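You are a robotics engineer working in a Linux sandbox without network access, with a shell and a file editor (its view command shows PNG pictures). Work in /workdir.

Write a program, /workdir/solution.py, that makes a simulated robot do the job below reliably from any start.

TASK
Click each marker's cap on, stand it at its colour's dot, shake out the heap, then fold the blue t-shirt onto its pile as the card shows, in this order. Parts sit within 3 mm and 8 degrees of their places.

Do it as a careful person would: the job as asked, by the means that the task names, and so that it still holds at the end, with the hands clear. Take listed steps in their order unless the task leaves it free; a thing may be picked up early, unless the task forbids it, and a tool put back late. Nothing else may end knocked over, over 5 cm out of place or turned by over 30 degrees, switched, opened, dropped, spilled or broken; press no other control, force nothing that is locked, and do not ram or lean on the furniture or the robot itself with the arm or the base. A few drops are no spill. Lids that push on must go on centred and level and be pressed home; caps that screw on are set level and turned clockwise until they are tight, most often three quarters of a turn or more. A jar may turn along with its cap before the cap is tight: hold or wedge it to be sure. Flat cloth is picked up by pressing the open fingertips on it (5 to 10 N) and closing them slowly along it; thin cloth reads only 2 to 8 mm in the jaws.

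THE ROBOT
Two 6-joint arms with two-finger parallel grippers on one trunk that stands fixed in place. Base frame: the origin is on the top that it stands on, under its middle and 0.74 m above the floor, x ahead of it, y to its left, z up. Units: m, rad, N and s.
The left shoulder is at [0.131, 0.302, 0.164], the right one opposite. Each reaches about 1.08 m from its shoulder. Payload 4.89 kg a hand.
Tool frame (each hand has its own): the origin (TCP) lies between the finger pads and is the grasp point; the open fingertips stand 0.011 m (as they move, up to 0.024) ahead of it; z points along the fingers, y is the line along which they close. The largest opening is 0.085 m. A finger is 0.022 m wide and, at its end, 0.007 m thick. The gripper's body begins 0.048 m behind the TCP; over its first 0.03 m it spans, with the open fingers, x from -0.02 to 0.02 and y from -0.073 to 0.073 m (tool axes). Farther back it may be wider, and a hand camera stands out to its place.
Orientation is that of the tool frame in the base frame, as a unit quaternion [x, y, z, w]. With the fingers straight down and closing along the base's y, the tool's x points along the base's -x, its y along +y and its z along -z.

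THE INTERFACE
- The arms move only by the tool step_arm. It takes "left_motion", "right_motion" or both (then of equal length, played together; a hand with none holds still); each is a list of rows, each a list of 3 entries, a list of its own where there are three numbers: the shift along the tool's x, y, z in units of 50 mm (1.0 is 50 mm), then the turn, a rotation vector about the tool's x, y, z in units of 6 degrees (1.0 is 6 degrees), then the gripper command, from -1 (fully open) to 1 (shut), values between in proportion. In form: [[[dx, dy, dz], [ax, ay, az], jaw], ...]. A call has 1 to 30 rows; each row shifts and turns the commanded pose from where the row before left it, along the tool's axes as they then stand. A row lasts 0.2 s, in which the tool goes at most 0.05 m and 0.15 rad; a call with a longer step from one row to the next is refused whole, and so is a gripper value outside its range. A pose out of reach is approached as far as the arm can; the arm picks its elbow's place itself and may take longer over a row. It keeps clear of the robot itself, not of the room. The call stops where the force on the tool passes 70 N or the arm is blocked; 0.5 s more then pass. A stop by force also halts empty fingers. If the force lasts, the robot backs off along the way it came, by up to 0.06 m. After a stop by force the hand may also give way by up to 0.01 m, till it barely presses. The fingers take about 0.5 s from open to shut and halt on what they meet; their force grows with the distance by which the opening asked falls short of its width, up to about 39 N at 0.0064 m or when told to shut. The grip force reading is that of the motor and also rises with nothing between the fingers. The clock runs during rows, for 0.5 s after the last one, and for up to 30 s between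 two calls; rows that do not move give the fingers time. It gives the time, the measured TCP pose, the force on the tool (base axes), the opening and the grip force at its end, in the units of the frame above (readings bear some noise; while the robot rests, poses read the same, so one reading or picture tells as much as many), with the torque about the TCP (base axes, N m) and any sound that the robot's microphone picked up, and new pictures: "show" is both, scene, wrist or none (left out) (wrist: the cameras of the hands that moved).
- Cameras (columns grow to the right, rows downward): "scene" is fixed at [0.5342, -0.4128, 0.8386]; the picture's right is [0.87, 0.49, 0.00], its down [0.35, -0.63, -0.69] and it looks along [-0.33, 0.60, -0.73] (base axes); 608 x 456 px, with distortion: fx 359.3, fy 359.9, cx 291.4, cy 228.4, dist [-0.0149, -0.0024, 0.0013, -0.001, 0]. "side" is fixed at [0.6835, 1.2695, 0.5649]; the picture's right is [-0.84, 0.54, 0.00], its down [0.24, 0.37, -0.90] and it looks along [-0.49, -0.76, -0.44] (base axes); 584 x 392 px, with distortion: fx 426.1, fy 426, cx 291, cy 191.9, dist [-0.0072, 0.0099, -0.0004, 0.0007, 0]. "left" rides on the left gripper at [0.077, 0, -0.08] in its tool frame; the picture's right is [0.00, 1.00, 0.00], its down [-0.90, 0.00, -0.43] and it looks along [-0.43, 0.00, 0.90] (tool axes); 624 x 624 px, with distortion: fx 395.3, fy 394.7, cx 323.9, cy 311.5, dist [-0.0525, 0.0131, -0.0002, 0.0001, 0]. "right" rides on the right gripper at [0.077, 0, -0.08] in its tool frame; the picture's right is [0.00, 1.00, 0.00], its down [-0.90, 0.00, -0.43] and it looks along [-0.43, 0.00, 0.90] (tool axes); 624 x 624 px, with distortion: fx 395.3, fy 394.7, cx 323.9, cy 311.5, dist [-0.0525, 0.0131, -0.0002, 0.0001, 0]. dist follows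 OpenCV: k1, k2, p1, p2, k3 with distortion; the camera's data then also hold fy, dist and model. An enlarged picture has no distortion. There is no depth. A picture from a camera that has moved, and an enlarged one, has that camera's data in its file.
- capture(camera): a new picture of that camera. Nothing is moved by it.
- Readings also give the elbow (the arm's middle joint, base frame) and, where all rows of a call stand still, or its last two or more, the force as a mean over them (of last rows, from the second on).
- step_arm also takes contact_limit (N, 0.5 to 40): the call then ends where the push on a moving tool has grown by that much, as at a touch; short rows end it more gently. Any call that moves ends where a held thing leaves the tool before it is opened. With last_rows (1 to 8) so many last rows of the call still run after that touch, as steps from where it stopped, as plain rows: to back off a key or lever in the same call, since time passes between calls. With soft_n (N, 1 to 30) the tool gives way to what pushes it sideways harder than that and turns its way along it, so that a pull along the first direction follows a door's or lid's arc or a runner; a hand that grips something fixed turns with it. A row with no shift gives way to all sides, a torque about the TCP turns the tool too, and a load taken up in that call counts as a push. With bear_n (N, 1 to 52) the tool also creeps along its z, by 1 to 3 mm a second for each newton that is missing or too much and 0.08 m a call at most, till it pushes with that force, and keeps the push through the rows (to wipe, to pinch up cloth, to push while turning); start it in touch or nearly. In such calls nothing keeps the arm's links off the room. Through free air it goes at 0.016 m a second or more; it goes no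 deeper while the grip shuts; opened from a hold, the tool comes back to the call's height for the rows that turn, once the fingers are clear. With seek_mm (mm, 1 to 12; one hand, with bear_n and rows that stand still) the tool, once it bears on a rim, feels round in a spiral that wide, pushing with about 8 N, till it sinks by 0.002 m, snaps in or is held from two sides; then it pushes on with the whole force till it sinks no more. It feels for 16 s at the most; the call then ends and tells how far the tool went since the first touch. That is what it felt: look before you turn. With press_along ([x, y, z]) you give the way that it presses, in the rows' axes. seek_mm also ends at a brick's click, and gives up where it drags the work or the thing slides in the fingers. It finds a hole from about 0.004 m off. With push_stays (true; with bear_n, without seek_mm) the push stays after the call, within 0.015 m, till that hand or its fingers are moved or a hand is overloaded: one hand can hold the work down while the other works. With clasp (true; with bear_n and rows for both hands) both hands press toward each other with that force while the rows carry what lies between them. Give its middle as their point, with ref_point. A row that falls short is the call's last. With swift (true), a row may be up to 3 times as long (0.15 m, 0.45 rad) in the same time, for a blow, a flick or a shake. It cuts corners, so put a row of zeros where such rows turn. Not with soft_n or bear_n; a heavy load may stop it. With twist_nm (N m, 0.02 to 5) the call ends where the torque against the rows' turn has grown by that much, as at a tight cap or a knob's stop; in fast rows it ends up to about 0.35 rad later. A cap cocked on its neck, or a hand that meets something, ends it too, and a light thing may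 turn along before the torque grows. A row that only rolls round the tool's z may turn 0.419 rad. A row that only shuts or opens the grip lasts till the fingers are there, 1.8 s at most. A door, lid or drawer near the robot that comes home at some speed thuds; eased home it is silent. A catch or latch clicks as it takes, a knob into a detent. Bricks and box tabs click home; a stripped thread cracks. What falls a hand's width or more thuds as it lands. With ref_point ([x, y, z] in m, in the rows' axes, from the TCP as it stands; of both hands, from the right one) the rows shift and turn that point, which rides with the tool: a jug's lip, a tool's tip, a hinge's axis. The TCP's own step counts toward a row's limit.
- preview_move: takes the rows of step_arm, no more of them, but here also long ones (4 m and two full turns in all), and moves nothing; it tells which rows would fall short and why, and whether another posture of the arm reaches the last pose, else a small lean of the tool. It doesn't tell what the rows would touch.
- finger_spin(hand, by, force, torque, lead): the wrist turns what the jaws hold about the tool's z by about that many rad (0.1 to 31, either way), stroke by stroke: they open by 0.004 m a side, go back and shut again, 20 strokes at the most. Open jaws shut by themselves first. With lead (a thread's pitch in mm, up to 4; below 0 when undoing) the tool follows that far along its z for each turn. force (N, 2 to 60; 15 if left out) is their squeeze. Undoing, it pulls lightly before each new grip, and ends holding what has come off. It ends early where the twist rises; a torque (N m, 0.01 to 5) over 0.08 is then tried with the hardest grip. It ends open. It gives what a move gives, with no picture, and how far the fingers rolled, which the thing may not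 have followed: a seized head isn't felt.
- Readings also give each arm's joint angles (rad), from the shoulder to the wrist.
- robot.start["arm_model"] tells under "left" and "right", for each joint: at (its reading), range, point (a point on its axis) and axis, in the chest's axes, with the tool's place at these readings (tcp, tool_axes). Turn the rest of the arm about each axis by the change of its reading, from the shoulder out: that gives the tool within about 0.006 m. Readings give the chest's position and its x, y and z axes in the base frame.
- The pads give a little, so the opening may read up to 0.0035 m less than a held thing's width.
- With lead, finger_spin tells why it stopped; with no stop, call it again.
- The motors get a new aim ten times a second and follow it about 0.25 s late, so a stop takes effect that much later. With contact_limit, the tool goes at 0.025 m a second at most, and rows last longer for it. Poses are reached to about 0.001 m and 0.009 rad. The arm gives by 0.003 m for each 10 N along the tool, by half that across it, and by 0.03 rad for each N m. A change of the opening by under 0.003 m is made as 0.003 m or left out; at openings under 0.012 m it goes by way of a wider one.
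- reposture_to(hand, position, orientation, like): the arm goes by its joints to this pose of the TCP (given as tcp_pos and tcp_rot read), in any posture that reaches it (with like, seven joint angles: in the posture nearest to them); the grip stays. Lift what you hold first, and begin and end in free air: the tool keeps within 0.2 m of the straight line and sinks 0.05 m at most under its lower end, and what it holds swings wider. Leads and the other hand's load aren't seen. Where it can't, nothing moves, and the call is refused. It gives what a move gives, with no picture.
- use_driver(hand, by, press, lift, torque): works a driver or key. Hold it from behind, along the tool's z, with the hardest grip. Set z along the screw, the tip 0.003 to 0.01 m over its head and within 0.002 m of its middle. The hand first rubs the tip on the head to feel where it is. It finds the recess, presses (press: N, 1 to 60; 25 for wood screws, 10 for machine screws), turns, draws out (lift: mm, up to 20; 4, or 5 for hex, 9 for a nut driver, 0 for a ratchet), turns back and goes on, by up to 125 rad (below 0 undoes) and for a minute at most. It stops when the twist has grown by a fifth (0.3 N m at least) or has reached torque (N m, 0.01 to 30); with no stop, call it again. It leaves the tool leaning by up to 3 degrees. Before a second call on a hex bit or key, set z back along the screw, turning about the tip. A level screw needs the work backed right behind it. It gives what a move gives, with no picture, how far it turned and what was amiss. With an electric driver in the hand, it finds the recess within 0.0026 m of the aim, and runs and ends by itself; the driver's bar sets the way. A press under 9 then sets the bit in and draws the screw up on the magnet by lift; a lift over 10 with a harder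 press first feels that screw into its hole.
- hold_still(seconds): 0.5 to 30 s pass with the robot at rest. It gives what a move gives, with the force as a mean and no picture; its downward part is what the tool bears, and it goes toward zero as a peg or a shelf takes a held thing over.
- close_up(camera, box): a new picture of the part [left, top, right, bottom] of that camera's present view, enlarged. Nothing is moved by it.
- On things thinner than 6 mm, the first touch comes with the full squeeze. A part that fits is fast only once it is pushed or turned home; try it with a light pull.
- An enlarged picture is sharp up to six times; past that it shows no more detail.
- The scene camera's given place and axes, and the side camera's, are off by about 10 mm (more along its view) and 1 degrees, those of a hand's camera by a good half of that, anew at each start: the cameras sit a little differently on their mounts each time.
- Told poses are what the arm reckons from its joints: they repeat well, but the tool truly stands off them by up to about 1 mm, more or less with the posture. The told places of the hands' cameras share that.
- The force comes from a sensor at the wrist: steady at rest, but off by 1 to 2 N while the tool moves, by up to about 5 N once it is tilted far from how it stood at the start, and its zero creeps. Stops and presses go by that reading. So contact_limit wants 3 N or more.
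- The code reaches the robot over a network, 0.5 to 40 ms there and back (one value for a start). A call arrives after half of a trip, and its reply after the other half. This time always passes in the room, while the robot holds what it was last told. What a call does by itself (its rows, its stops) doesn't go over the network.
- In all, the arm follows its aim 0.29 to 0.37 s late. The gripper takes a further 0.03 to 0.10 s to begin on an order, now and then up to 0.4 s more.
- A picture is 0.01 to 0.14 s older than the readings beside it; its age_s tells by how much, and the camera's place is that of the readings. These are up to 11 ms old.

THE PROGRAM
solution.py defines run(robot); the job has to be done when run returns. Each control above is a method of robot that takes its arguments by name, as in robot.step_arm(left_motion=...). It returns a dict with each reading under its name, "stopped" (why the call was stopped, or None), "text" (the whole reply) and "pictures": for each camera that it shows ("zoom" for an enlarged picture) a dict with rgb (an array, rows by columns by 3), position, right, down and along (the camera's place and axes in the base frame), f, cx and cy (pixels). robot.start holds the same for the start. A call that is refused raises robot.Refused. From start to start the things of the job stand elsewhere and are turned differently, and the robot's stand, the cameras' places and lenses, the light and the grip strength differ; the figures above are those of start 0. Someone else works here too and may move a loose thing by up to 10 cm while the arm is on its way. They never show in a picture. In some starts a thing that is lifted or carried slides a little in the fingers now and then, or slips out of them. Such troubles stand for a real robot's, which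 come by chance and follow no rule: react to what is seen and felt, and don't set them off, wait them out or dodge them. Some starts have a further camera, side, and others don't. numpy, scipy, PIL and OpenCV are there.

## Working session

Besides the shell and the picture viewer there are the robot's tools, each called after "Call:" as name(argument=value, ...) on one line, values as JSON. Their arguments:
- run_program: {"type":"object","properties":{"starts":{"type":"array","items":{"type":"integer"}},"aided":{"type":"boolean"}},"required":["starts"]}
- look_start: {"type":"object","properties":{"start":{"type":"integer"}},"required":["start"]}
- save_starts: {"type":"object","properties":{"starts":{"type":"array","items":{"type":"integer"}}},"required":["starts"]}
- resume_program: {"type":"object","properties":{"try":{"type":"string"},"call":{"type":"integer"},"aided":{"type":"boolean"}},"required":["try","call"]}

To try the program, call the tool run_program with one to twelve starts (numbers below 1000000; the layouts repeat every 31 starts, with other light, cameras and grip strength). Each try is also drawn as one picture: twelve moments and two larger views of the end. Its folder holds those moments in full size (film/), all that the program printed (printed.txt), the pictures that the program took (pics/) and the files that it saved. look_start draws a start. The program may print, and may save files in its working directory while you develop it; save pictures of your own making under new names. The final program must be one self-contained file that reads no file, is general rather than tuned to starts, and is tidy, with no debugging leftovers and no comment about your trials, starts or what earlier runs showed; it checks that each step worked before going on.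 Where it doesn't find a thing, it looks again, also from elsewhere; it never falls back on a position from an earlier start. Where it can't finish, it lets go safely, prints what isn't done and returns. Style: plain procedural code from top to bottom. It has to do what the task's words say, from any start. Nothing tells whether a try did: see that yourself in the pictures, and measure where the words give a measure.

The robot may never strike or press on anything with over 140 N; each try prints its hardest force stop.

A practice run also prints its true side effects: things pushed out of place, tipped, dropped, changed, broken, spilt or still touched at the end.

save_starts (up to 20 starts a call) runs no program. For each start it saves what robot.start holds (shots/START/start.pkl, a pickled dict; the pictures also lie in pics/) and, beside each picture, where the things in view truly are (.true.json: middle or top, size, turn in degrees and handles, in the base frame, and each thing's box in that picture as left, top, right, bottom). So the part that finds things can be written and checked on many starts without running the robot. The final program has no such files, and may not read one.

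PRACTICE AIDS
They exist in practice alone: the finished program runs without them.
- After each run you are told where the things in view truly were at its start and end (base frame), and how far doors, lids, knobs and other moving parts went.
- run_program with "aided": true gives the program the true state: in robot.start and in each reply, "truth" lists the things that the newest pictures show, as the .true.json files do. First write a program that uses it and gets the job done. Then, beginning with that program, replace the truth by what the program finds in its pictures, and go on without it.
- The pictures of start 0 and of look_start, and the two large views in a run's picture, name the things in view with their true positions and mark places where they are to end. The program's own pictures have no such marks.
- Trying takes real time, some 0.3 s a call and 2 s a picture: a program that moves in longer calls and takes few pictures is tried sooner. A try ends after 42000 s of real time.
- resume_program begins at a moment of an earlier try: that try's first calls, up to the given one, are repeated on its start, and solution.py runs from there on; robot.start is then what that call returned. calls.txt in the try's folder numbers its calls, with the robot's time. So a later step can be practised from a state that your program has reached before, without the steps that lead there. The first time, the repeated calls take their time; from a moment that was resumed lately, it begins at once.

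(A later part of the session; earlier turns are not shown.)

```bash
cd /workdir; cat src/cloth.py src/fold.py
```

```text
FILM = set()
LEANS = np.array([(heading, tilt) for heading in range(0, 360, 20) for tilt in (-30, -15, 0, 15, 30, 45, 58)], float)


def fingers_at(point, R, width=0.0):
    """The tool's place at which the lowest edge of the fingertips is at the point."""
    return np.array(point, float) - R[..., 2] * tip_ahead(width) + R[..., 0] * 0.011 * np.clip(R[..., 2:, 0] / 0.25, -1, 1)


def tip_of(hand):
    p, R = pose(hand)
    return p - fingers_at(np.zeros(3), R, opening(hand))


def lean_of(hand):
    R = pose(hand)[1]
    return np.array([math.atan2(-R[0, 1], R[1, 1]) / DEG + 180, math.asin(R[2, 0]) / DEG])


def options(hand, point, leans):
    """The poses with these leans that bring the fingertips to the point and leave the arm room."""
    R = Rot.from_euler("ZY", leans * [1, -1], degrees=True).as_matrix() @ tool()
    p = fingers_at(point, R)
    roll, margin, spheres = arm(hand, p, R)
    table = {"p": p, "R": R, "roll": roll, "spheres": spheres, "free": gaps(margin, spheres), "lean": leans}
    return {key: column[table["free"] > 0.003] for key, column in table.items()}


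def plan(given, closing=None, spacing=0.09):
    """Legs of tool poses that take each hand's fingertips along its track, with room for both arms. A track's points are (x, y, z)
    or (x, y, z, degrees by which the hand has turned). The hands go on from where they are; or, given the ways in which their fingers
    should close at the second point, they begin at the first."""
    tracks = {h: np.array([np.r_[point, 0][:4] for point in [tip_of(h)] * (closing is None) + list(t)]) for h, t in given.items()}
    lengths = np.max([np.linalg.norm(np.diff(t, axis=0) * [1, 1, 1, 0.002], axis=1) for t in tracks.values()], axis=0)
    marks = np.r_[0, np.cumsum(np.maximum(np.ceil(lengths / spacing), 1))].astype(int)
    points = {h: np.transpose([np.interp(np.arange(marks[-1] + 1), marks, column) for column in t.T]) for h, t in tracks.items()}
    stages, total = [], 0
    for k in range(marks[-1] + 1):
        stage, cost = {}, {}
        for hand in HANDS:
            if hand not in tracks or (k == 0 and closing is None):
                p, R = pose(hand)
                roll, _, spheres = arm(hand, p[None], R[None])
                stage[hand] = {"p": p[None], "R": R[None], "roll": roll, "spheres": spheres, "free": np.ones(1), "lean": lean_of(hand)[None], "turned": 0}
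            else:
                first = lean_of(hand)[0] if closing is None else math.atan2(closing[hand][1], closing[hand][0]) / DEG + 90
                stage[hand] = options(hand, points[hand][k, :3], LEANS + [first + points[hand][k, 3], 0]) | {"turned": points[hand][k, 3]}
            if not len(stage[hand]["p"]):
                raise Stuck("an arm can't reach the shirt")
            cost[hand] = (np.maximum(0.025 - stage[hand]["free"], 0) / 0.008) ** 2 + 0.3 * (stage[hand]["lean"][:, 1] / 30) ** 2
            if k == marks[1] and hand in (closing or ()):
                cost[hand] = cost[hand] + 2 * (stage[hand]["lean"][:, 1] / 30) ** 2 + 8 * np.cross(stage[hand]["R"][:, :, 1], closing[hand])[:, 2] ** 2
        gap = np.array([apart(spheres, stage["right"]["spheres"]) for spheres in stage["left"]["spheres"]]) - 0.005
        here = cost["left"][:, None] + cost["right"] + (np.maximum(0.025 - gap, 0) / 0.008) ** 2 + 1e6 * (gap < 0.003) * (k > 0 or closing is not None)
        for hand in HANDS * (k > 0):
            now, before = stage[hand], stages[-1][hand]
            change = np.abs((now["lean"] - before["lean"][:, None] - [now["turned"] - before["turned"], 0] + 180) % 360 - 180) / [20, 15]
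            jump = (change.max(-1) > 1.6) | (np.abs(now["roll"] - before["roll"][:, None]) > 2)
            ways = total[:, None, :] + (change ** 2 @ [2.0, 0.5] + 1e6 * jump)[:, :, None]
            now["from"], total = ways.argmin(0).T, ways.min(0).T
        total = total + here
        stages.append(stage)
    if total.min() >= 1e6 and spacing > 0.04:
        return plan(given, closing, 0.03)
    if total.min() >= 1e6:
        raise Stuck("the arms have no room for a move with the shirt")
    i, j = np.unravel_index(total.argmin(), total.shape)
    poses = []
    for stage in stages[::-1]:
        poses.insert(0, {h: (stage[h]["p"][n], stage[h]["R"][n]) for h, n in zip(HANDS, (i, j)) if h in tracks})
        if "from" in stage["left"]:
            j = stage["right"]["from"][i, j]
            i = stage["left"]["from"][j, i]
    S["plan cost"] = total.min()
    return [poses[a:b] for a, b in zip(np.r_[0, marks[:-1] + 1], marks + 1)][closing is None:]


def follow(legs, step=0.048, **kw):
    """Plays planned legs with the shirt in hand."""
    reply = go(*sum(legs, []), step=step, **kw)
    if any(opening(h) < 0.0008 for h in legs[0][0]):
        raise Stuck("the shirt slipped out of the fingers")
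    return reply


def stroked(track, stroke):
    """The track with two more points: to stroke the edge flat once it is let go, and to rise from it."""
    end = np.r_[track[-1], 0][:4]
    return list(track) + [end + np.r_[stroke, 0], end + np.r_[stroke + 0.07 * Z, 0]]


def lay(legs, step=0.035):
    """Carries the shirt along all but the last two legs, opens the fingers and goes on along those."""
    *carry, stroke, rise = legs
    follow(carry, step)
    film("over", FILM)
    opened = {h: (0.7 * p + 0.3 * stroke[-1][h][0], R, 0.028) for h, (p, R) in carry[-1][-1].items()}
    go(opened | {"rows": 3}, stroke[-1] | {"step": 0.012}, *rise)


def inward(m, spot):
    return at(unit(m["points"][np.linalg.norm(m["points"] - spot[:2], axis=1) < 0.035].mean(0) - spot[:2]), 0)


def pinch(m, tracks, closing=None, width=0.024):
    """Pinches the cloth at the first point of each hand's track, farther in if it misses. Gives the legs that are planned from there on."""
    hover, down, *legs = plan({h: [t[0] + 0.07 * Z] + t for h, t in tracks.items()}, closing or {h: inward(m, t[0]) for h, t in tracks.items()})
    approach({h: (p, R, width) for h, (p, R) in hover[0].items()})
    hands = list(tracks)
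    for farther in (0, 0.005, 0.012):
        poses = {h: (fingers_at(tracks[h][0] + farther * inward(m, tracks[h][0]) - 0.001 * Z, down[-1][h][1]), down[-1][h][1]) for h in hands}
        go({h: (p + 0.014 * Z, R, width + farther) for h, (p, R) in poses.items()} | {"step": 0.035, "rows": 2}, poses | {"step": 0.007})
        say("pressed"); film("pressed", FILM & set(hands))
        go({h: (p + 0.001 * Z, R, 0.015) for h, (p, R) in poses.items()} | {"rows": 2}, {h: (p + 0.002 * Z, R, 0.0) for h, (p, R) in poses.items()})
        say("pinch " + " ".join(f"{h} {tip_of(h)} {lean_of(h).round()}" for h in hands) + f" cost {S['plan cost']:.0f}"); film("pinched", FILM & set(hands))
        hands = [h for h in hands if opening(h) < 0.0008]
        if not hands:
            return legs
    raise Stuck("the fingers didn't get hold of the shirt")


def shake(hands, size, n):
    now = {h: pose(h) for h in hands}
    follow([[{h: (p - Z * down, R) for h, (p, R) in now.items()} for down in [size, 0] * n + [0, 0]]], step=0.14, swift=True)


def lookout(hand, target, distance, headings, other=None, tilts=(8, 18, 28, 40, 55, 70)):
    """The steepest pose with room from which the hand's camera sees the target."""
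    for tilt, heading in itertools.product(tilts, headings):
        p, R = aim(target, tool(heading, tilt), distance)
        if room(hand, p, R, other) > 0.015:
            return p, R, OPEN
    raise Stuck("there is no room to look at the shirt")


ASIDE = (vec(-0.1, 0.9, 0.3), tool(250, 0), OPEN)
HALF_WIDTH, HOLD_WIDTH, COLLAR = 0.105, 0.075, 0.473


def overview(other):
    return lookout("left", vec(0.31, 0.53, 0) + S["shift"], 0.62, (270, 300, 240, 330), other)


def inspect(tag, z=0.003):
    """The shirt on the table, seen by both hands' cameras."""
    approach({"left": overview(rest()), "right": (*rest(), OPEN)})
    views = [glance("left")]
    approach({"left": ASIDE, "right": lookout("right", vec(0.31, 0.38, 0) + S["shift"], 0.48, (100, 120, 80, 140), ASIDE)})
    views.append(glance("right"))
    keep(tag, views)
    return cloth_map(views, z)


def ways(lie):
    """The directions up the shirt and to its right."""
    return flat(lie[2]), flat(lie[2] - math.pi / 2)


def edge_at(m, point, way, depth=0.004):
    """The spot just inside the shirt's outline on a line through the point, on the side to which the way leads."""
    line_ = at(point, 0) + np.arange(-0.06, 0.06, 0.001)[:, None] * way
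    inside = np.flatnonzero(read(m, "outside", line_) < 0)
    if not len(inside):
        raise Stuck("the shirt's edge isn't where it should be")
    return line_[inside[-1]] - depth * way


def on_table(spot):
    return np.minimum(spot, at(S["table"][1] - 0.012, 0))


def farthest(m, way):
    """The spot just inside the shirt's outline that lies farthest along a way."""
    end = at(m["points"][(m["points"] @ way[:2]).argmax()], 0)
    return end + 0.008 * inward(m, end)


def hanging_length():
    """How far the shirt hangs down from the left hand."""
    top = tip_of("left")
    approach({"right": lookout("right", at(top, 0.3), 0.5, (90, 75, 105), None, (80, 70, 60))})
    v = glance("right")
    keep("hang", [v])
    heights, across = np.arange(top[2] - 0.15, 0.03, -0.004), unit(np.cross(top - v["place"], Z))
    grid = at(top, 0) + heights[:, None, None] * Z + np.arange(-0.16, 0.16, 0.004)[:, None] * across
    labels, count = ndimage.label(ndimage.binary_opening(is_blue(warp(v, grid)) & (warp(v, grid, v["hidden"]) == 0), iterations=2))
    if not count:
        raise Stuck("the shirt doesn't hang from the hand")
    return top[2] - heights[(labels == 1 + np.bincount(labels.ravel())[1:].argmax()).any(1)].min()


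def over_the_edge(span, z):
    edge, y = S["table"][1, 0], max(0.24, 0.26 + S["shift"][1])
    return {"right": vec(edge + 0.04, y, z), "left": vec(edge + 0.02, y + span, z)}


def stretch(span):
    """Draws the shirt taut between the hands beyond the table's front edge, and shakes it. Gives the distance between the hands."""
    slack = over_the_edge(span - 0.04, 0.37)
    follow(plan({h: [at(tip_of(h), max(0.22, tip_of(h)[2] + 0.05)), slack[h]] for h in HANDS}))
    follow(plan({"right": [slack["right"]], "left": [slack["left"] + 0.2 * Y]}), step=0.005, contact_limit=3)
    span = np.linalg.norm(tip_of("left") - tip_of("right")) - 0.012
    print("span", span)
    follow(plan({h: [p] for h, p in over_the_edge(span, 0.37).items()}))
    shake(HANDS, 0.09, 2)
    return span


def shake_out(m, spot):
    """Shakes the shirt from this spot, takes its lowest corner with the right hand, shakes it between both and draws it onto the table."""
    edge, dy = S["table"][1, 0], S["shift"][1]
    tail, way = vec(edge - 0.15, max(0.31 + dy, 0.31), 0), flat(110 * DEG)
    follow(pinch(m, {"left": [spot, at(spot, 0.3), at((spot + tail) / 2 + 0.08 * X, 0.6), at(tail + 0.07 * way, 0.66)]}, width=0.03))
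    shake(["left"], 0.10, 3)
    length = hanging_length()
    print("hang length", length)
    follow(plan({"left": [at(tail, length + 0.02), at(tail + 0.10 * way, length - 0.06), at(tail + 0.40 * way, max(0.05, length - 0.33))]}))
    approach({"right": lookout("right", tail + 0.08 * way, 0.35, (90, 110, 70))})
    views = [glance("right")]
    keep("tail", views)
    m = cloth_map(views, 0.005)
    spot = on_table(farthest(m, -way))
    pinch(m, {"right": [spot, at(spot, 0.22), over_the_edge(length, 0.37)["right"]]})
    span = stretch(length)
    end = vec(edge - 0.18 + 0.27 * max(dy, 0), max(0.29, 0.27 + dy), 0)
    rights = [over_the_edge(span, 0.14)["right"], at(end + 0.10 * X, 0.07), at(end, 0.012)]
    follow(plan({"right": rights, "left": [r + span * flat(angle * DEG) for r, angle in zip(rights, (93, 113, 134 + 45 * max(dy, 0)))]}))
    p, R = pose("left")
    go({"left": (p, R, 0.03), "rows": 3}, {"left": (p + 0.07 * Z, R)})


def best_lie():
    """Where the spread shirt fits best between the board, the left arm's foot and the table's edges."""
    edge = outline([1, -1])[0]

    def space(lie):
        points = on_shirt(lie, *edge.T)
        (x, y), near = S["table"][1] - points[:, :2].max(0), points[:, 1].min() - boxes()[0, 1, 1]
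        return min(np.hypot(points[:, 0] - ARM_BASE[0], points[:, 1] + ARM_BASE[1]).min() - 0.075, (x + 0.04) / 3, (y + 0.02) / 1.5, near - 0.005)

    return max((vec(S["table"][1, 0] - 0.008 - 0.17 * math.sin(angle * DEG), y + S["shift"][1], angle * DEG)
                for angle in range(92, 108, 2) for y in np.arange(0.25, 0.35, 0.01)), key=space)


def hem_hold(m, lie, side):
    up, out = ways(lie)[0], side * ways(lie)[1]
    near = m["points"][np.linalg.norm(m["points"] - on_shirt(lie, 0, 0.17 * side)[:2], axis=1) < 0.1]
    return on_table(edge_at(m, at(near[(near @ (out - up)[:2]).argmax()], 0) + 0.016 * up, out))


def cuff_hold(m, lie, side, u):
    """A spot on the cuff, so far up the shirt, and the way out from it."""
    out = on_shirt((0, 0, lie[2]), -0.575, 0.818 * side)
    return on_table(edge_at(m, on_shirt(lie, u, side * (0.21 + 0.7 * (u - 0.268))), out)), out


def spread(m, lie, side):
    """Lifts the shirt by the hem corner and the sleeve of this side, shakes it and draws it flat over the table's front edge."""
    spots, goal = {"left": cuff_hold(m, lie, side, 0.345)[0]}, best_lie()
    if opening("right") > 0.01:
        spots["right"] = hem_hold(m, lie, side)
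    pinch(m, {h: [spot, at(spot, 0.22), over_the_edge(0.35, 0.37)[h]] for h, spot in spots.items()})
    span = stretch(0.35)
    up, out = ways(goal)
    ends = {"right": on_shirt(goal, 0.01, -0.162)}
    ends["left"] = ends["right"] + span * (0.965 * up - 0.262 * out)
    high = over_the_edge(span, 0.16)
    lay(plan({h: stroked([high[h], at(end + 0.35 * out, 0.11), at(end + 0.08 * out, 0.05), at(end, 0.007)], -0.03 * out) for h, end in ends.items()}), 0.048)


def fold_side(m, lie, side):
    """Folds this side of the shirt, with its sleeve, onto the back."""
    out = side * ways(lie)[1]
    cuff, off_cuff = cuff_hold(m, lie, side, V["cuff"])
    tracks = {}
    for hand, spot, turn, stroke in [("right", hem_hold(m, lie, side), 0, -out), ("left", cuff, V["turn"] * side, off_cuff - 2 * (off_cuff @ out) * out)]:
        flap = side * in_shirt(lie, spot)[1] - HALF_WIDTH
        arc = [np.r_[spot - across * flap * out + (0.014 + up * flap * V["arc"]) * Z, turn * across / 2] for across, up in [(0.5, 0.7), (1.4, 0.75), (2, 0)]]
        tracks[hand] = [spot] + stroked(arc, 0.045 * stroke)
    lay(pinch(m, tracks, {"right": out, "left": off_cuff if V["turn"] else out}))


def strip_edge():
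    return np.clip(outline([1, -1])[0], [-1, -HALF_WIDTH], [1, HALF_WIDTH])
```

```bash
cd /workdir; cat src/see.py src/z3.py; cat top.py
```

```text
CELL = 0.002
CORNER, CELLS = np.array([-0.3, -0.35]), (500, 800)
HALF_SHIRT = np.array([(0, 0), (0, 0.17), (0.28, 0.175), (0.268, 0.21), (0.359, 0.274), (0.438, 0.152), (0.473, 0.074), (0.486, 0.06), (0.476, 0)])


def hidden_in(v, pile):
    """Where in the picture the robot, or the pile, hides what lies on the table."""
    hidden = np.zeros(v["rgb"].shape[:2], np.uint8)
    for hand, side in zip(HANDS, (-1, 1)):
        foot = np.array([at(ARM_BASE * side, z) * [side, 1, 1] for z in (0.03, 0.1, 0.17)])
        for centres, radii in [(arm(hand, *pose(hand))[2], ARM_RADII), hand_balls(*pose(hand), opening(hand)), (foot, np.full(3, 0.072))]:
            for pixel, depth, radius in zip(project(v, centres), (centres - v["place"]) @ v["axes"][:, 2], radii):
                if depth > 1.5 * radius and np.abs(pixel).max() < 2000:
                    cv2.circle(hidden, pixel.astype(int).tolist(), int(6 + 1.12 * v["lens"][0, 0] * radius / depth), 1, -1)
    corners = np.array(list(itertools.product(*(boxes()[4] + [[-0.012], [0.012]]).T)))
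    if pile and ((corners - v["place"]) @ v["axes"][:, 2]).min() > 0.02:
        cv2.fillConvexPoly(hidden, cv2.convexHull(project(v, corners).astype(np.int32)), 1)
    return hidden


def glance(hand, pile=True):
    v = snap(hand)
    return dict(v, hidden=hidden_in(v, pile))


def is_blue(rgb):
    a, b = chroma(cv2.GaussianBlur(rgb, (0, 0), 0.8))
    return (b > 0.10) & (b - a > 0.28) & (a < 0.02) & (rgb.max(-1) > 20)


def cloth_map(views, z):
    """The shirt as seen from above at the level z: which cells are seen, and how far each lies outside the shirt's outline."""
    grid = np.dstack([*(CORNER[:, None, None] + CELL * np.indices(CELLS)), np.full(CELLS, z)])
    rgb, seen = np.zeros((*CELLS, 3), np.uint8), np.zeros(CELLS, bool)
    for v in views:
        new = warp(v, grid, 255 - 255 * v["hidden"]) == 255
        rgb[new & ~seen], seen = warp(v, grid)[new & ~seen], seen | new
    distance, nearest = ndimage.distance_transform_edt(~seen, return_indices=True)
    blue = is_blue(rgb[tuple(nearest)]) & (distance < 0.03 / CELL)
    labels, count = ndimage.label(ndimage.binary_opening(ndimage.binary_fill_holes(ndimage.binary_closing(blue, iterations=2))))
    areas = ndimage.sum(seen, labels, range(1, count + 1)) * CELL ** 2
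    if not count or areas.max() < 0.004:
        return None
    body = labels == 1 + areas.argmax()
    outside = np.where(body, 0.5 - ndimage.distance_transform_edt(body), ndimage.distance_transform_edt(~body) - 0.5) * CELL
    return {"rgb": rgb, "seen": seen, "body": body & seen, "outside": outside, "points": CORNER + CELL * np.argwhere(body & seen)}


def read(m, layer, points):
    return ndimage.map_coordinates(m[layer].astype(np.float32, copy=False), ((np.asarray(points)[..., :2] - CORNER) / CELL).T, order=1, mode="nearest")


def on_shirt(lie, u, w, z=0.0):
    """The point that lies u up from the middle of the hem and w to its right, for a shirt that lies at (x, y, angle)."""
    return at(lie, z) + np.multiply.outer(u, flat(lie[2])) + np.multiply.outer(w, flat(lie[2] - math.pi / 2))


def in_shirt(lie, points):
    offset = np.asarray(points)[..., :2] - lie[:2]
    return offset @ flat(lie[2])[:2], offset @ flat(lie[2] - math.pi / 2)[:2]


def outline(sides):
    """Points (u, w) along these sides of the flat shirt, a centimetre apart, and the way out from each."""
    legs = [(np.linspace(a, b, math.ceil(np.linalg.norm(b - a) / 0.01), endpoint=False), unit((b - a)[::-1] * [-1, 1])) for a, b in zip(HALF_SHIRT, HALF_SHIRT[1:])]
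    edge, out = np.vstack([points for points, _ in legs]), np.vstack([np.tile(way, (len(points), 1)) for points, way in legs])
    return np.vstack([edge * [1, s] for s in sides]), np.vstack([out * [1, s] for s in sides])


def refine(m, lie, edge):
    """The lie near this one at which the edge best follows the shirt's outline, and the misses at those of its points that are seen."""
    seen = read(m, "seen", on_shirt(lie, *edge.T)) > 0.5
    fit = least_squares(lambda x: read(m, "outside", on_shirt(x, *edge[seen].T)), lie, x_scale=[1, 1, 4], diff_step=1e-3, loss="cauchy", f_scale=0.005, max_nfev=30)
    return fit.x, np.where(seen, read(m, "outside", on_shirt(fit.x, *edge.T)), np.nan)


def match(m, edge, out):
    """The lie, anywhere and at any angle, at which the edge best follows the shirt's outline, and its misses."""
    low, high = ((m["points"].min(0) - 0.05 - CORNER) / CELL).astype(int).clip(0), ((m["points"].max(0) + 0.05 - CORNER) / CELL).astype(int)
    signs = np.where(m["body"], 1.0, -1.0 * m["seen"])[low[0]:high[0]:2, low[1]:high[1]:2].astype(np.float32)
    middle, best = edge.mean(0), (-np.inf,)
    for angle in np.arange(0, 360, 5) * DEG:
        kernel = np.zeros((181, 181), np.float32)
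        for offset in (-0.03, -0.016, -0.006, 0.006, 0.016):
            cells = np.round(on_shirt((0, 0, angle), *(edge - middle + offset * out).T)[:, :2] / (2 * CELL)).astype(int) + 90
            np.add.at(kernel, tuple(cells.T), 1 if offset < 0 else -1.5)
        scores = cv2.filter2D(np.pad(signs, 1, constant_values=-1), -1, kernel, borderType=cv2.BORDER_REPLICATE)[1:-1, 1:-1]
        place = CORNER + CELL * (low + 2 * np.array(np.unravel_index(scores.argmax(), scores.shape)))
        best = max(best, (scores.max(), np.r_[on_shirt((*place, angle), *-middle)[:2], angle]), key=lambda b: b[0])
    return refine(m, best[1], edge)


def agreement(misses, within):
    """The share of an edge that lies so near the outline, where unseen points count half."""
    unseen = np.isnan(misses)
    return ((np.abs(misses[~unseen]) < within).sum() + 0.5 * unseen.sum()) / len(misses)


def side_piece(side):
    edge, out = outline([side])
    part = (np.abs(edge[:, 1]) > 0.1) & (edge[:, 0] > 0.02)
    return edge[part], out[part]


def print_area(m):
    """How much of the yellow and red print shows on the shirt, in square metres."""
    a, b = chroma(m["rgb"])
    inner = m["body"] & (m["outside"] < -0.008)
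    return float(((b - a)[inner] < np.median((b - a)[m["body"]]) - 0.7).sum() * CELL ** 2)


HEAP = {0: 205, 1: 180, 2: 160, 3: 140}


def run(robot):
    global V
    begin(robot)
    V = {}
    try:
        quick_setup()
        pretend_slid()
        approach({"left": (*aim(vec(0.02, 0.95, -0.04) + S["shift"], tool(200, 5), 0.36), OPEN), "right": (*rest(), OPEN)})
        views = [glance("left")]
        keep("heap", views)
        m = cloth_map(views, -0.03)
        way = flat(HEAP[START % 4] * DEG)
        shake_out(m, at(edge_at(m, at(m["points"].mean(0), 0) + 0.09 * way, way, 0.008), -0.04))
        approach({"left": overview(None)})
        views = [glance("left")]
        keep("diag", views)
        m = cloth_map(views, 0.003)
        (lie, miss), side = max([(match(m, *side_piece(s)), s) for s in (1, -1)], key=lambda r: agreement(r[0][1], 0.008))
        print("diag", lie, side, agreement(miss, 0.008), print_area(m), "goal", best_lie(), "hem at", in_shirt(lie, tip_of("right")))
        if agreement(miss, 0.008) < 0.7 or np.linalg.norm(on_shirt(lie, 0, 0.17 * side) - tip_of("right")) > 0.06:
            return
        FILM.update(HANDS)
        spread(m, lie, side)
        m = inspect("flat")
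        lie, miss = match(m, *outline([1, -1]))
        print("flat", lie, agreement(miss, 0.012), print_area(m))
    except Exception as e:
        import traceback
        print("CRASH", traceback.format_exc()[-700:])
        say("end")
"""top views of kept pictures: top.py [-z] glob..."""
from tsee import *
args=sys.argv[1:]; zoom=1.0
if args[0].startswith('-'): zoom=float(args.pop(0)[1:])
ims=[]
for f in [f for a in args for f in sorted(glob.glob('runs/'+a+'.pkl'))]:
    d=pickle.load(open(f,'rb')); setup(d); views=d['views']
    m=cloth_map(views[::-1],0.005)
    if m is None: continue
    c=(m['points'].min(0)+m['points'].max(0))/2; half=max(np.ptp(m['points'],axis=0).max()/2+0.03,0.17)
    n=int(390*zoom); g=np.dstack([*np.meshgrid(c[0]+np.linspace(-half,half,n),c[1]+np.linspace(-half,half,n),indexing='ij'),np.full((n,n),0.06 if 'pile' in f else 0.005)])
    im=np.zeros((n,n,3),np.uint8)
    for v in views:
        ok=warp(v,g,255-255*v['hidden'])==255; im[ok]=warp(v,g)[ok]
    im=np.ascontiguousarray(im[:,:,::-1]); t=d['truth'] or {}
    r=cv2.minAreaRect((m['points']*1000).astype(np.float32))
    for k,s in enumerate([f[5:-4].replace('start',''),f"top {t.get('top_z')} open {t.get('lies_open')} {min(r[1]):.0f}x{max(r[1]):.0f}"]): cv2.putText(im,s,(3,13+14*k),0,0.42,(0,255,255),1)
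    ims.append(im)
sheet(ims,'tmp/a.png',min(len(ims),max(1,int(4/zoom))),int(390*zoom))
```

```bash
cd /workdir; python top.py '022*/v*diag' '022*/v*flat'; cat src/markers.py src/rods.py src/y3.py
```

```text
PARK = {"left": (vec(0.34, 0.72, 0.32), tool(180, 0)), "right": (vec(0.50, -0.30, 0.30), tool(180, 0))}


def hover_over(p, R):
    return p - 0.045 * R[:, 2] + 0.03 * Z, R


def look_from(hand, target, choices, distance=0.3):
    """A picture of the target from the first of these (heading, tilt) choices that the arm has room for."""
    for heading, tilt in choices:
        p, R = aim(target, tool(heading, tilt), distance)
        if room(hand, p, R) > 0.012:
            travel(hand, p, R, OPEN, high=0.12)
            return [snap(hand)]
    return []


def park(hand):
    travel(hand, *PARK[hand], high=0.12)


def set_up_cameras():
    """Finds the marker block and measures, from its dots, how both hand cameras sit."""
    park("left")
    for place in [(0.42, -0.03, 0.40), (0.36, 0.10, 0.34), (0.40, -0.12, 0.34)]:
        travel("right", vec(*place), tool(180, 24))
        views = [snap("right")]
        dots = find_dots(views[0])
        if len(dots) == len(COLOURS):
            break
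    else:
        raise Stuck("the marker block's dots aren't found")
    middle = on_level(views[0], list(dots.values()), BLOCK_TOP).mean(0)
    for hand, turn, start in (("right", 1, 180), ("left", -1, 155)):
        S["table"] = np.array([[-0.33, -0.63], [0.52, 0.80]]) + middle[:2] - [0.1475, 0.108]
        for heading, tilt, distance, across in [(0, 12, 0.30, 0), (0, 45, 0.22, 0), (-55, 30, 0.21, 0.15), (5, 28, 0.24, -0.3)]:
            p, R = aim(middle, tool(start + turn * heading, tilt), distance, across, 0.1)
            if room(hand, p, R) > 0.005:
                travel(hand, p, R)
                views.append(snap(hand))
        park(hand)
    if fit_mounts(views) > 1.5:
        raise Stuck("the views of the dots don't agree")
    S["shift"] = at(np.mean(list(S["dots"].values()), axis=0) - [0.1475, 0.108, 0], 0)
    S["table"] = np.array([[-0.33, -0.63], [0.52, 0.80]]) + S["shift"][:2]


def survey(colours):
    """Looks over the board, from more and more sides, till each of these colours' marker and cap are found."""
    ways = [((0.33, -0.10), 180, 22, 0.36), ((0.15, -0.12), 180, 10, 0.33), ((0.30, -0.12), 215, 38, 0.30), ((0.15, -0.12), 140, 35, 0.30),
            ((0.05, -0.04), 140, 12, 0.30), ((0.05, -0.04), 200, 30, 0.34), ((0.05, -0.17), 190, 30, 0.30), ((0.05, -0.02), 100, 25, 0.30),
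            ((0.35, -0.28), 200, 15, 0.35), ((0.35, -0.28), 150, 40, 0.35), ((0.35, 0.15), 140, 15, 0.35), ((0.35, 0.15), 190, 40, 0.35)]
    views = []
    park("left")
    for k, (target, heading, tilt, distance) in enumerate(ways):
        views += look_from("right", at(target, 0.02) + S["shift"], [(heading + d, tilt + e) for e in (0, 15) for d in (0, -20, 20, -40)], distance)
        if k >= 3 and k % 2:
            S["rods"] = {key: rod for key, rod in S["rods"].items() if rod["kind"] == "standing"} | find_rods(views)
            print("survey", k, *[f"\n   {key} {r['centre']} {r['axis']} {r['miss']:.4f} {r['level']}" for key, r in S["rods"].items()])
            if all((c, "capped") in S["rods"] or {(c, "cap"), (c, "marker")} <= set(S["rods"]) for c in colours):
                return


def grasps(rod, hand, spots, leans, lengthwise=False):
    """Ways to take the rod at these spots along it, with the fingers along each lean: (clearance, place, axes, opening)."""
    found = []
    for z, spot, side in itertools.product(leans, spots, (1, -1)):
        if abs(z @ rod["axis"]) > (0.3 if lengthwise else 0.85):
            continue
        across = unit(np.cross(z, rod["axis"]))
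        R = frame(z - (z @ rod["axis"]) * rod["axis"], side * rod["axis"]) if lengthwise else frame(z, side * across)
        point = rod["centre"] + spot * (across if lengthwise else rod["axis"])
        size = rod["length"] if lengthwise else 0.0185
        free = min(room(hand, *pose_) for pose_ in [(point - 0.017 * R[:, 2], R), hover_over(point - 0.017 * R[:, 2], R)])
        slant = abs(R[:, 2] @ rod["axis"])
        for depth, gap in itertools.product((0.016, 0.012, 0.009, 0.0078, 0.0068) if free > 0.004 else (), (0.008, 0.003)):
            p = point - (tip_ahead(size) - 0.0036 - (depth - 0.0036 - 0.0074 * slant) / math.sqrt(1 - slant ** 2)) * R[:, 2]
            near = min(clutter(*hand_balls(p, R, w), but=[(rod["colour"], rod["kind"])]) for w in (size, size + 2 * gap))
            if near > 0.001:
                found.append((min(free, 0.03) / 3 + min(depth, 0.009) + gap + 0.008 * -R[2, 2] - 0.3 * abs(spot - spots[0]), p, R, size + 2 * gap))
                break
    return sorted(found, key=lambda g: -g[0])


def lean(heading, tilt):
    return tool(heading, tilt)[:, 2]


def pick(hand, rod, p, R, width):
    """Takes the rod; gives its middle and axis in the tool's axes, or None if it isn't in the fingers."""
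    travel(hand, *hover_over(p, R), max(width, 0.04), high=0.10)
    seen = refit(snap(hand), rod)
    if seen is None:
        print("not there")
        return None
    turn = spin(Z, math.atan2(np.cross(rod["axis"], seen["axis"])[2], rod["axis"] @ seen["axis"]))
    p, R = seen["centre"] + turn @ (p - rod["centre"]), turn @ R
    print("pick", hand, rod["colour"], rod["kind"], "moved", seen["centre"] - rod["centre"], "z", R[:, 2], "x", R[:, 0], width)
    go({hand: (p - 0.03 * R[:, 2], R, width), "rows": 3})
    reply = go({hand: (p, R), "step": 0.005}, contact_limit=5)
    if reply["stopped"] and np.linalg.norm(pose(hand)[0] - p) > 0.003:
        go({hand: hover_over(p, R)})
        return None
    grip(hand, 0.0)
    q, Q = pose(hand)
    go({hand: (q + 0.015 * Z, Q), "step": 0.008}, {hand: (at(q, max(0.085, q[2] + 0.02)), Q)})
    say("lifted")
    del S["rods"][rod["colour"], rod["kind"]]
    if not holds(hand):
        grip(hand, 0.04)
        return None
    centre = Q.T @ (seen["centre"] - q)
    return dict(rod, centre=centre * [1, 0, 1], axis=Q.T @ seen["axis"])


def grip(hand, width):
    go({hand: (*pose(hand), width)})


def holds(hand):
    return opening(hand) > 0.01


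def holding(held, centre, axis, roll=0.0):
    """The tool pose that gives the held rod this middle and axis, with the fingers rolled by so much from their steepest."""
    mine = frame(held["axis"], Z if abs(held["axis"][2]) < 0.99 else X)
    R = spin(axis, roll * DEG) @ frame(axis, -Z if abs(axis[2]) < 0.99 else X) @ mine.T
    return centre - R @ held["centre"], R


def rod_balls(rod):
    a, b = ends(rod)
    return np.linspace(a, b + 0.03 * rod["axis"] * (rod["kind"] == "marker"), 8), np.full(8, 0.0095)


def lay_down(hand, held, wish=None):
    """Puts the held rod down flat where there is room, as near as can be to the wished (middle, axis)."""
    best = (-np.inf,)
    spots = [(vec(x, y, 0) + S["shift"], flat(a * DEG)) for x in (0.15, 0.19, 0.23, 0.285, 0.34, 0.395, 0.45) for y in (-0.16, -0.115, -0.07) for a in range(0, 360, 45)]
    for k, (spot, axis) in enumerate([wish] * (wish is not None) + spots):
        rod = dict(held, centre=at(spot, 0.0192), axis=axis)
        p, R = holding(held, rod["centre"], axis)
        centres, radii = rod_balls(rod)
        space = clutter(centres + 0.004 * Z, radii), clutter(*hand_balls(p + 0.003 * Z, R, opening(hand) + 0.012))
        if min(space) > 0.0:
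            wide = min(clutter(centres + 0.012 * Z, radii + 0.0), 0.012) + min([np.linalg.norm(r["centre"] - spot) for r in S["rods"].values()] + [0.07])
            free = min(room(hand, p, R), room(hand, at(hover_over(p, R)[0], 0.11), R))
            both = min(free, 0.03) + min(np.linalg.norm((spot - ARM_BASE)[:2]), 0.33) / 2
            score = wide + both + (wish is not None and k == 0)
            if free > 0.005 and score > best[0]:
                best = (score, p, R, rod)
    if len(best) == 1:
        raise Stuck("there is no room to put a thing down")
    _, p, R, rod = best
    travel(hand, p + 0.02 * Z, R, high=0.085)
    go({hand: (p - 0.002 * Z, R), "step": 0.004}, contact_limit=3)
    say("laid")
    grip(hand, opening(hand) + 0.014)
    go({hand: (pose(hand)[0] - 0.03 * R[:, 2], R)}, {hand: (at(hover_over(p, R)[0], 0.11), R)})
    S["rods"][rod["colour"], rod["kind"]] = dict(rod, level=True)
    S["laid"][rod["colour"]] = rod["axis"]


def take_cap(colour):
    """The cap in a hand, held across: (hand, cap), or None where it first had to be moved or was missed."""
    rod = S["rods"][colour, "cap"]
    leans = [lean(h, t) for t in (0, 15, 30, 45, 57) for h in range(0, 360, 30 if t else 360)]
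    for hand, lengthwise in itertools.product(("right", "left"), (False, True)[:1 + (rod["axis"][2] == 0)]):
        ways = grasps(rod, hand, (0, 0.006, -0.006), leans, lengthwise)
        if ways:
            held = pick(hand, rod, *ways[0][1:])
            if held and (lengthwise or not rod["level"]):
                lay_down(hand, held)
                return None
            return held and (hand, held)
    raise Stuck(f"the {colour} cap can't be reached")


def meeting(cap_hand, cap, marker):
    """Where the two hands bring cap and marker together: the joint's place, the marker's way, and each hand's roll."""
    joint, hand = vec(0.34, -0.11, 0.085) + S["shift"], OTHER[cap_hand]
    best = (-np.inf,)
    for heading, mine, theirs in itertools.product(range(0, 360, 30), (-40, -20, 0, 20, 40), (-40, -20, 0, 20, 40)):
        way = flat(heading * DEG)
        if way[1] * (1 if hand == "left" else -1) > 0.01:
            continue
        a, b = holding(marker, joint - 0.05 * way, way, mine), holding(cap, joint + 0.021 * way, -way, theirs)
        score = min(room(hand, *a, b), room(cap_hand, *b, a), 0.05) - 0.0001 * (abs(mine) + abs(theirs))
        if score > best[0]:
            (c, r), (d, s) = hand_balls(*a, 0.03), hand_balls(*b, 0.04)
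            score = min(score, (np.linalg.norm(c[:, None] - d[None], axis=2) - r[:, None] - s[None]).min(), 3 * clutter(c, r), 3 * clutter(d, s),
                        room(cap_hand, b[0] + 0.06 * way, b[1], a))
            best = max(best, (score, way, a, b), key=lambda m: m[0])
    print("meeting", best[0], best[1], best[2][1][:, 2], best[3][1][:, 2])
    return best[1:]


def click_cap(colour):
    taken = take_cap(colour)
    if not taken:
        return False
    cap_hand, cap = taken
    hand = OTHER[cap_hand]
    v = snap(cap_hand)
    cap["axis"] = cap["axis"] * mouth_side(v, cap_hand, cap)
    rod = S["rods"][colour, "marker"]
    step_aside(cap_hand)
    ways = grasps(rod, hand, (-0.015,), [-Z])
    marker = pick(hand, rod, *ways[0][1:])
    assert marker
    for turn in range(2):
        way, a, b = meeting(cap_hand, cap, marker)
        travel(hand, *a, high=0.085)
        travel(cap_hand, b[0] + 0.045 * way, b[1], high=0.085)
        r = go({cap_hand: (b[0] - 0.004 * way, b[1]), "step": 0.004}, contact_limit=4)
        say("touch"); print("short by", (pose(cap_hand)[0] - b[0]) @ way)
        if (pose(cap_hand)[0] - b[0]) @ way < 0.02:
            break
        go({cap_hand: (b[0] + 0.07 * way, b[1])})
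        step_aside(cap_hand)
        cap["axis"] = -cap["axis"]
    base = pose(cap_hand)[0]
    out = []
    for k in range(1, 13):
        r = go({cap_hand: (pose(cap_hand)[0] - 0.002 * way, b[1])}) if MODE == 0 else call("step_arm", **{cap_hand + "_motion": [[[0, 0, 0], [0, 0, 0], 1.0]] * 8}, bear_n=10 + 5 * k, press_along=(b[1].T @ -way).tolist())
        out.append(f"{force(cap_hand) @ way:.0f}/{force(hand) @ way:.0f}N {1000 * (pose(cap_hand)[0] - pose(hand)[0] - b[0] + a[0]) @ way:.1f}" + ("SNAP" if r.get("heard") else ""))
        if r.get("heard") or (MODE and k > 6):
            break
    print("PUSH", colour, S["last"][hand + "_grip_force"], *out, sep=" | ")
    go({cap_hand: (pose(cap_hand)[0] + 0.004 * way, b[1])})
    grip(cap_hand, 0.035)
    p, R = pose(cap_hand)
    go({cap_hand: (p - 0.05 * R[:, 2], R)})
    step_aside(cap_hand)
    capped = dict(marker, kind="capped", length=LENGTHS["capped"], centre=marker["centre"] + 0.021 * marker["axis"])
    lay_down(hand, capped, (rod["centre"] + 0.021 * rod["axis"], rod["axis"]))
    step_aside(hand)
    return True


def step_aside(hand):
    travel(hand, vec(0.47, -0.39, 0.10) + S["shift"] if hand == "right" else vec(0.48, 0.33, 0.10), tool(180, 0), high=0.085)


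def mouth_side(v, hand, cap):
    """1 if the held cap's axis points to its mouth, else -1: the end that faces the camera is either a plain disc or a ring."""
    p, R = pose(hand)
    centre, axis = p + R @ cap["centre"], R @ cap["axis"]
    side = 1 if axis @ (v["place"] - centre) > 0 else -1
    plain = []
    for slide in np.linspace(-0.004, 0.004, 9):
        end = centre + side * axis * (0.021 + slide)
        disc = sample(v, np.vstack([ring(end, axis, r) for r in (0.002, 0.004, 0.0055, 0.007)]))
        beyond = sample(v, ring(end + side * axis * 0.003, axis, 0.0091))
        plain.append((tinted(disc, cap["colour"]).mean(), tinted(beyond, cap["colour"]).mean(), np.log(disc.max(1) + 6).std()))
    print("mouth", side, *[f"{a:.2f}/{b:.2f}/{c:.3f}" for a, b, c in plain])
    return -side if min([c for a, b, c in plain if a > 0.95 and b < 0.7] + [1]) < 0.06 else side


def stand(colour):
    rod, hand = S["rods"][colour, "capped"], "right"
    hole = S["dots"][colour] - 0.0283 * X
    best = (-np.inf,)
    for tilt in (40, 30):
        for score, p, R, width in grasps(rod, hand, (0.02, 0.035), [unit(-Z - math.tan(tilt * DEG) * rod["axis"])]):
            held = dict(rod, centre=R.T @ (rod["centre"] - p), axis=R.T @ rod["axis"])
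            for roll in range(0, 360, 15):
                q, Q = holding(held, at(hole, 0.015 + 0.071), Z, roll)
                free = min(room(hand, q, Q), room(hand, q + 0.06 * Z, Q), 3 * clutter(*hand_balls(q, Q, 0.026)), 0.04)
                best = max(best, (free + score / 10, p, R, width, roll), key=lambda b: b[0])
    print("stand", colour, best[0], best[4])
    held = pick(hand, rod, *best[1:4])
    if not held:
        return False
    q, Q = holding(held, at(hole, BLOCK_TOP + 0.071), Z, best[4])
    p, R = pose(hand)
    travel(hand, at(p, 0.19), R)
    travel(hand, q + 0.04 * Z + 0.05 * unit(at(-Q[:, 2], 0)), Q)
    go({hand: (q + 0.025 * Z, Q)}, {hand: (q + 0.005 * Z, Q), "step": 0.01})
    snap(hand)
    go({hand: (q - 0.02 * Z, Q), "step": 0.003}, contact_limit=3)
    say("touch"); print("sunk", q - pose(hand)[0])
    if q[2] - pose(hand)[0][2] < 0.008:
        r = call("step_arm", **{hand + "_motion": [[[0, 0, 0], [0, 0, 0], 1.0]] * 3}, bear_n=6, seek_mm=4, press_along=(Q.T @ -Z).tolist())
        say("seek"); print("sunk", q - pose(hand)[0])
        snap(hand)
    p, Q = pose(hand)
    go({hand: (at(p, q[2] - 0.045), Q), "step": 0.004}, contact_limit=4)
    say("down"); print("sunk", q - pose(hand)[0])
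    grip(hand, 0.026)
    p, Q = pose(hand)
    go({hand: (p + 0.04 * unit(at(-Q[:, 2], 0)), Q), "step": 0.015}, {hand: (at(p + 0.09 * unit(at(-Q[:, 2], 0)), 0.18), Q)})
    S["rods"][colour, "standing"] = dict(rod, kind="standing", centre=at(hole, 0.085), axis=Z)
    return True


LENGTHS = {"cap": 0.042, "marker": 0.100, "capped": 0.142}
RADIUS = 0.0091
COMPASS = np.array([flat(k * math.pi / 12)[:2] for k in range(24)]).T


def ends(rod):
    return rod["centre"] - rod["axis"] * rod["length"] / 2, rod["centre"] + rod["axis"] * rod["length"] / 2


def outline_miss(v, blob, a, b):
    """By how many pixels the patch reaches past the outline of a rod from a to b, in each direction."""
    axis = unit(b - a)
    miss = (blob @ COMPASS).max(0) - (project(v, np.vstack([ring(a, axis, RADIUS), ring(b, axis, RADIUS)])) @ COMPASS).max(0)
    return miss - 0.8 * np.clip(miss.mean(), -2.0, 0.5)


def fit_rod(sights, middle, axis, length):
    """The lying or standing rod whose outline best matches the patches in these views, and the miss that is left, in metres."""
    def rod(x):
        return {"centre": x[:3], "axis": spin(Z, x[3]) @ axis, "length": x[4] if axis[2] == 0 else length}

    def misses(x):
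        return np.concatenate([outline_miss(v, blob, *ends(rod(x))) * np.linalg.norm(middle - v["place"]) / v["lens"][0, 0] for v, blob in sights])

    fit = least_squares(misses, np.r_[middle, 0, length], x_scale=[0.01, 0.01, 0.01, 0.3, 0.01], max_nfev=25)
    return dict(rod(fit.x), miss=np.sqrt(np.mean(fit.fun ** 2)))


def hulls(v, colour):
    whole = [b for b in blobs(v, colour) if b.min() > 1 and b.max() < len(v["rgb"]) - 2]
    return [cv2.convexHull(b.astype(np.int32))[:, 0].astype(float) for b in whole]


def guess(v, hull, z):
    points = on_level(v, hull, z)
    (x, y), sides, angle = cv2.minAreaRect((points[:, :2] * 1000).astype(np.float32))
    return vec(x, y, z * 1000) / 1000, flat((angle + 90 * (sides[1] > sides[0])) * DEG), max(sides) / 1000, min(sides) / 1000


def find_rods(views):
    """Caps, markers and capped markers that lie about, by colour and kind; a marker's axis points to its tip."""
    rods = {}
    for colour in COLOURS:
        seen = [[(v, h, *guess(v, h, 0.018)) for h in hulls(v, colour)] for v in views]
        seen = [[s for s in group if 0.016 < s[4] < 0.18 and 0.012 < s[5] < 0.04] for group in seen]
        for one, two in itertools.combinations(seen, 2):
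            for first, second in itertools.product(one, two):
                middle, axis, length = first[2:5]
                if unit(middle - first[0]["place"]) @ unit(middle - second[0]["place"]) > 0.98:
                    continue
                if np.linalg.norm(middle - second[2]) > 0.025 or abs(length - second[4]) > 0.04:
                    continue
                tries = [(middle, axis, length - 0.004)] + [(at(middle, 0.03), -Z, LENGTHS["cap"])] * (length < 0.06)
                rod = min((fit_rod([first[:2], second[:2]], *t) for t in tries), key=lambda r: r["miss"] + 0.1 * max(0, 0.036 - r["length"]))
                kind = min(LENGTHS, key=lambda k: abs(LENGTHS[k] - rod["length"]))
                rod["miss"] += 0.1 * abs(LENGTHS[kind] - rod["length"])
                if rod["miss"] < rods.get((colour, kind), {"miss": 0.002})["miss"] and 0.002 < rod["centre"][2] < 0.04:
                    rods[colour, kind] = settle(dict(rod, colour=colour, kind=kind, length=LENGTHS[kind]), [first[0], second[0]])
    return rods


def settle(rod, views):
    """The rod set exactly on what bears it, and turned so that its axis points to the tip or the cap."""
    floor = 0.009 if on_board(rod["centre"], 0.002) else 0.0
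    rest = floor + (rod["length"] / 2 if rod["axis"][2] else 0.008 if rod["kind"] == "marker" else 0.009)
    rod["level"] = abs(rod["centre"][2] - rest) < 0.005
    if rod["level"]:
        rod["centre"] = at(rod["centre"], rest)
    if rod["kind"] == "marker":
        beyond = np.linspace(0.054, 0.066, 7)[:, None] * rod["axis"]
        tint = [sum(np.hypot(*chroma(sample(v, rod["centre"] + side * beyond))).mean() for v in views) for side in (1, -1)]
        rod["axis"] = rod["axis"] * (1 if tint[0] < tint[1] else -1)
    if rod["kind"] == "capped" and rod["axis"] @ S["laid"].get(rod["colour"], Y) < 0:
        rod["axis"] = -rod["axis"]
    return rod


def on_board(p, margin):
    return np.all(np.abs(p[:2] - S["shift"][:2] - [0.285, -0.002]) < np.array([0.2, 0.215]) + margin)


def refit(v, rod):
    """The rod's place in one more view, or None if it isn't there."""
    def placed(x):
        return dict(rod, centre=rod["centre"] + at(x, 0), axis=spin(Z, x[2]) @ rod["axis"])

    scale = np.linalg.norm(rod["centre"] - v["place"]) / v["lens"][0, 0]
    for hull in hulls(v, rod["colour"]):
        offset = guess(v, hull, rod["centre"][2])[0] - rod["centre"]
        if np.linalg.norm(offset) < 0.02:
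            fit = least_squares(lambda x: outline_miss(v, hull, *ends(placed(x))) * scale, at(offset, 0), x_scale=[0.01, 0.01, 0.3], max_nfev=25)
            if np.sqrt(np.mean(fit.fun ** 2)) < 0.0015:
                return placed(fit.x)
    return None


def slide_block(by):
    end = S["dots"]["red"] - vec(0.0205, 0.012, 0.024)
    R = tool(270, -35)
    p = end - 0.008 * R[:, 2]
    print("room", room("right", p, R), room("right", p + by, R))
    travel("right", p - 0.06 * R[:, 2], R, OPEN, high=0.10)
    go(right=(p, R), step=0.01, contact_limit=5); say("at block")
    grip("right", 0.064); say("gripped")
    go(right=(p + by, R), step=0.005, contact_limit=12); say("slid")
    grip("right", OPEN)
    go(right=(pose("right")[0] - 0.07 * R[:, 2], R))


def run(robot):
    global MODE
    MODE = START % 2
    begin(robot)
    try:
        set_up_cameras()
        survey(COLOURS)
        for colour in COLOURS:
            for attempt in range(3):
                try:
                    if click_cap(colour):
                        break
                except Stuck as e:
                    print("STUCK", e)
                    if holds("left") and opening("left") < 0.02 or holds("right") and opening("right") < 0.02:
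                        raise
                    break
                survey([colour])
        travel("left", vec(0.0, 0.80, 0.30), tool(250, 0))
        slide_block(vec(0, -0.09, 0))
        look_from("right", at(S["dots"]["yellow"], 0.06), [(170, 30)])
    except Exception as e:
        import traceback
        print("CRASH", traceback.format_exc()[-600:])
```

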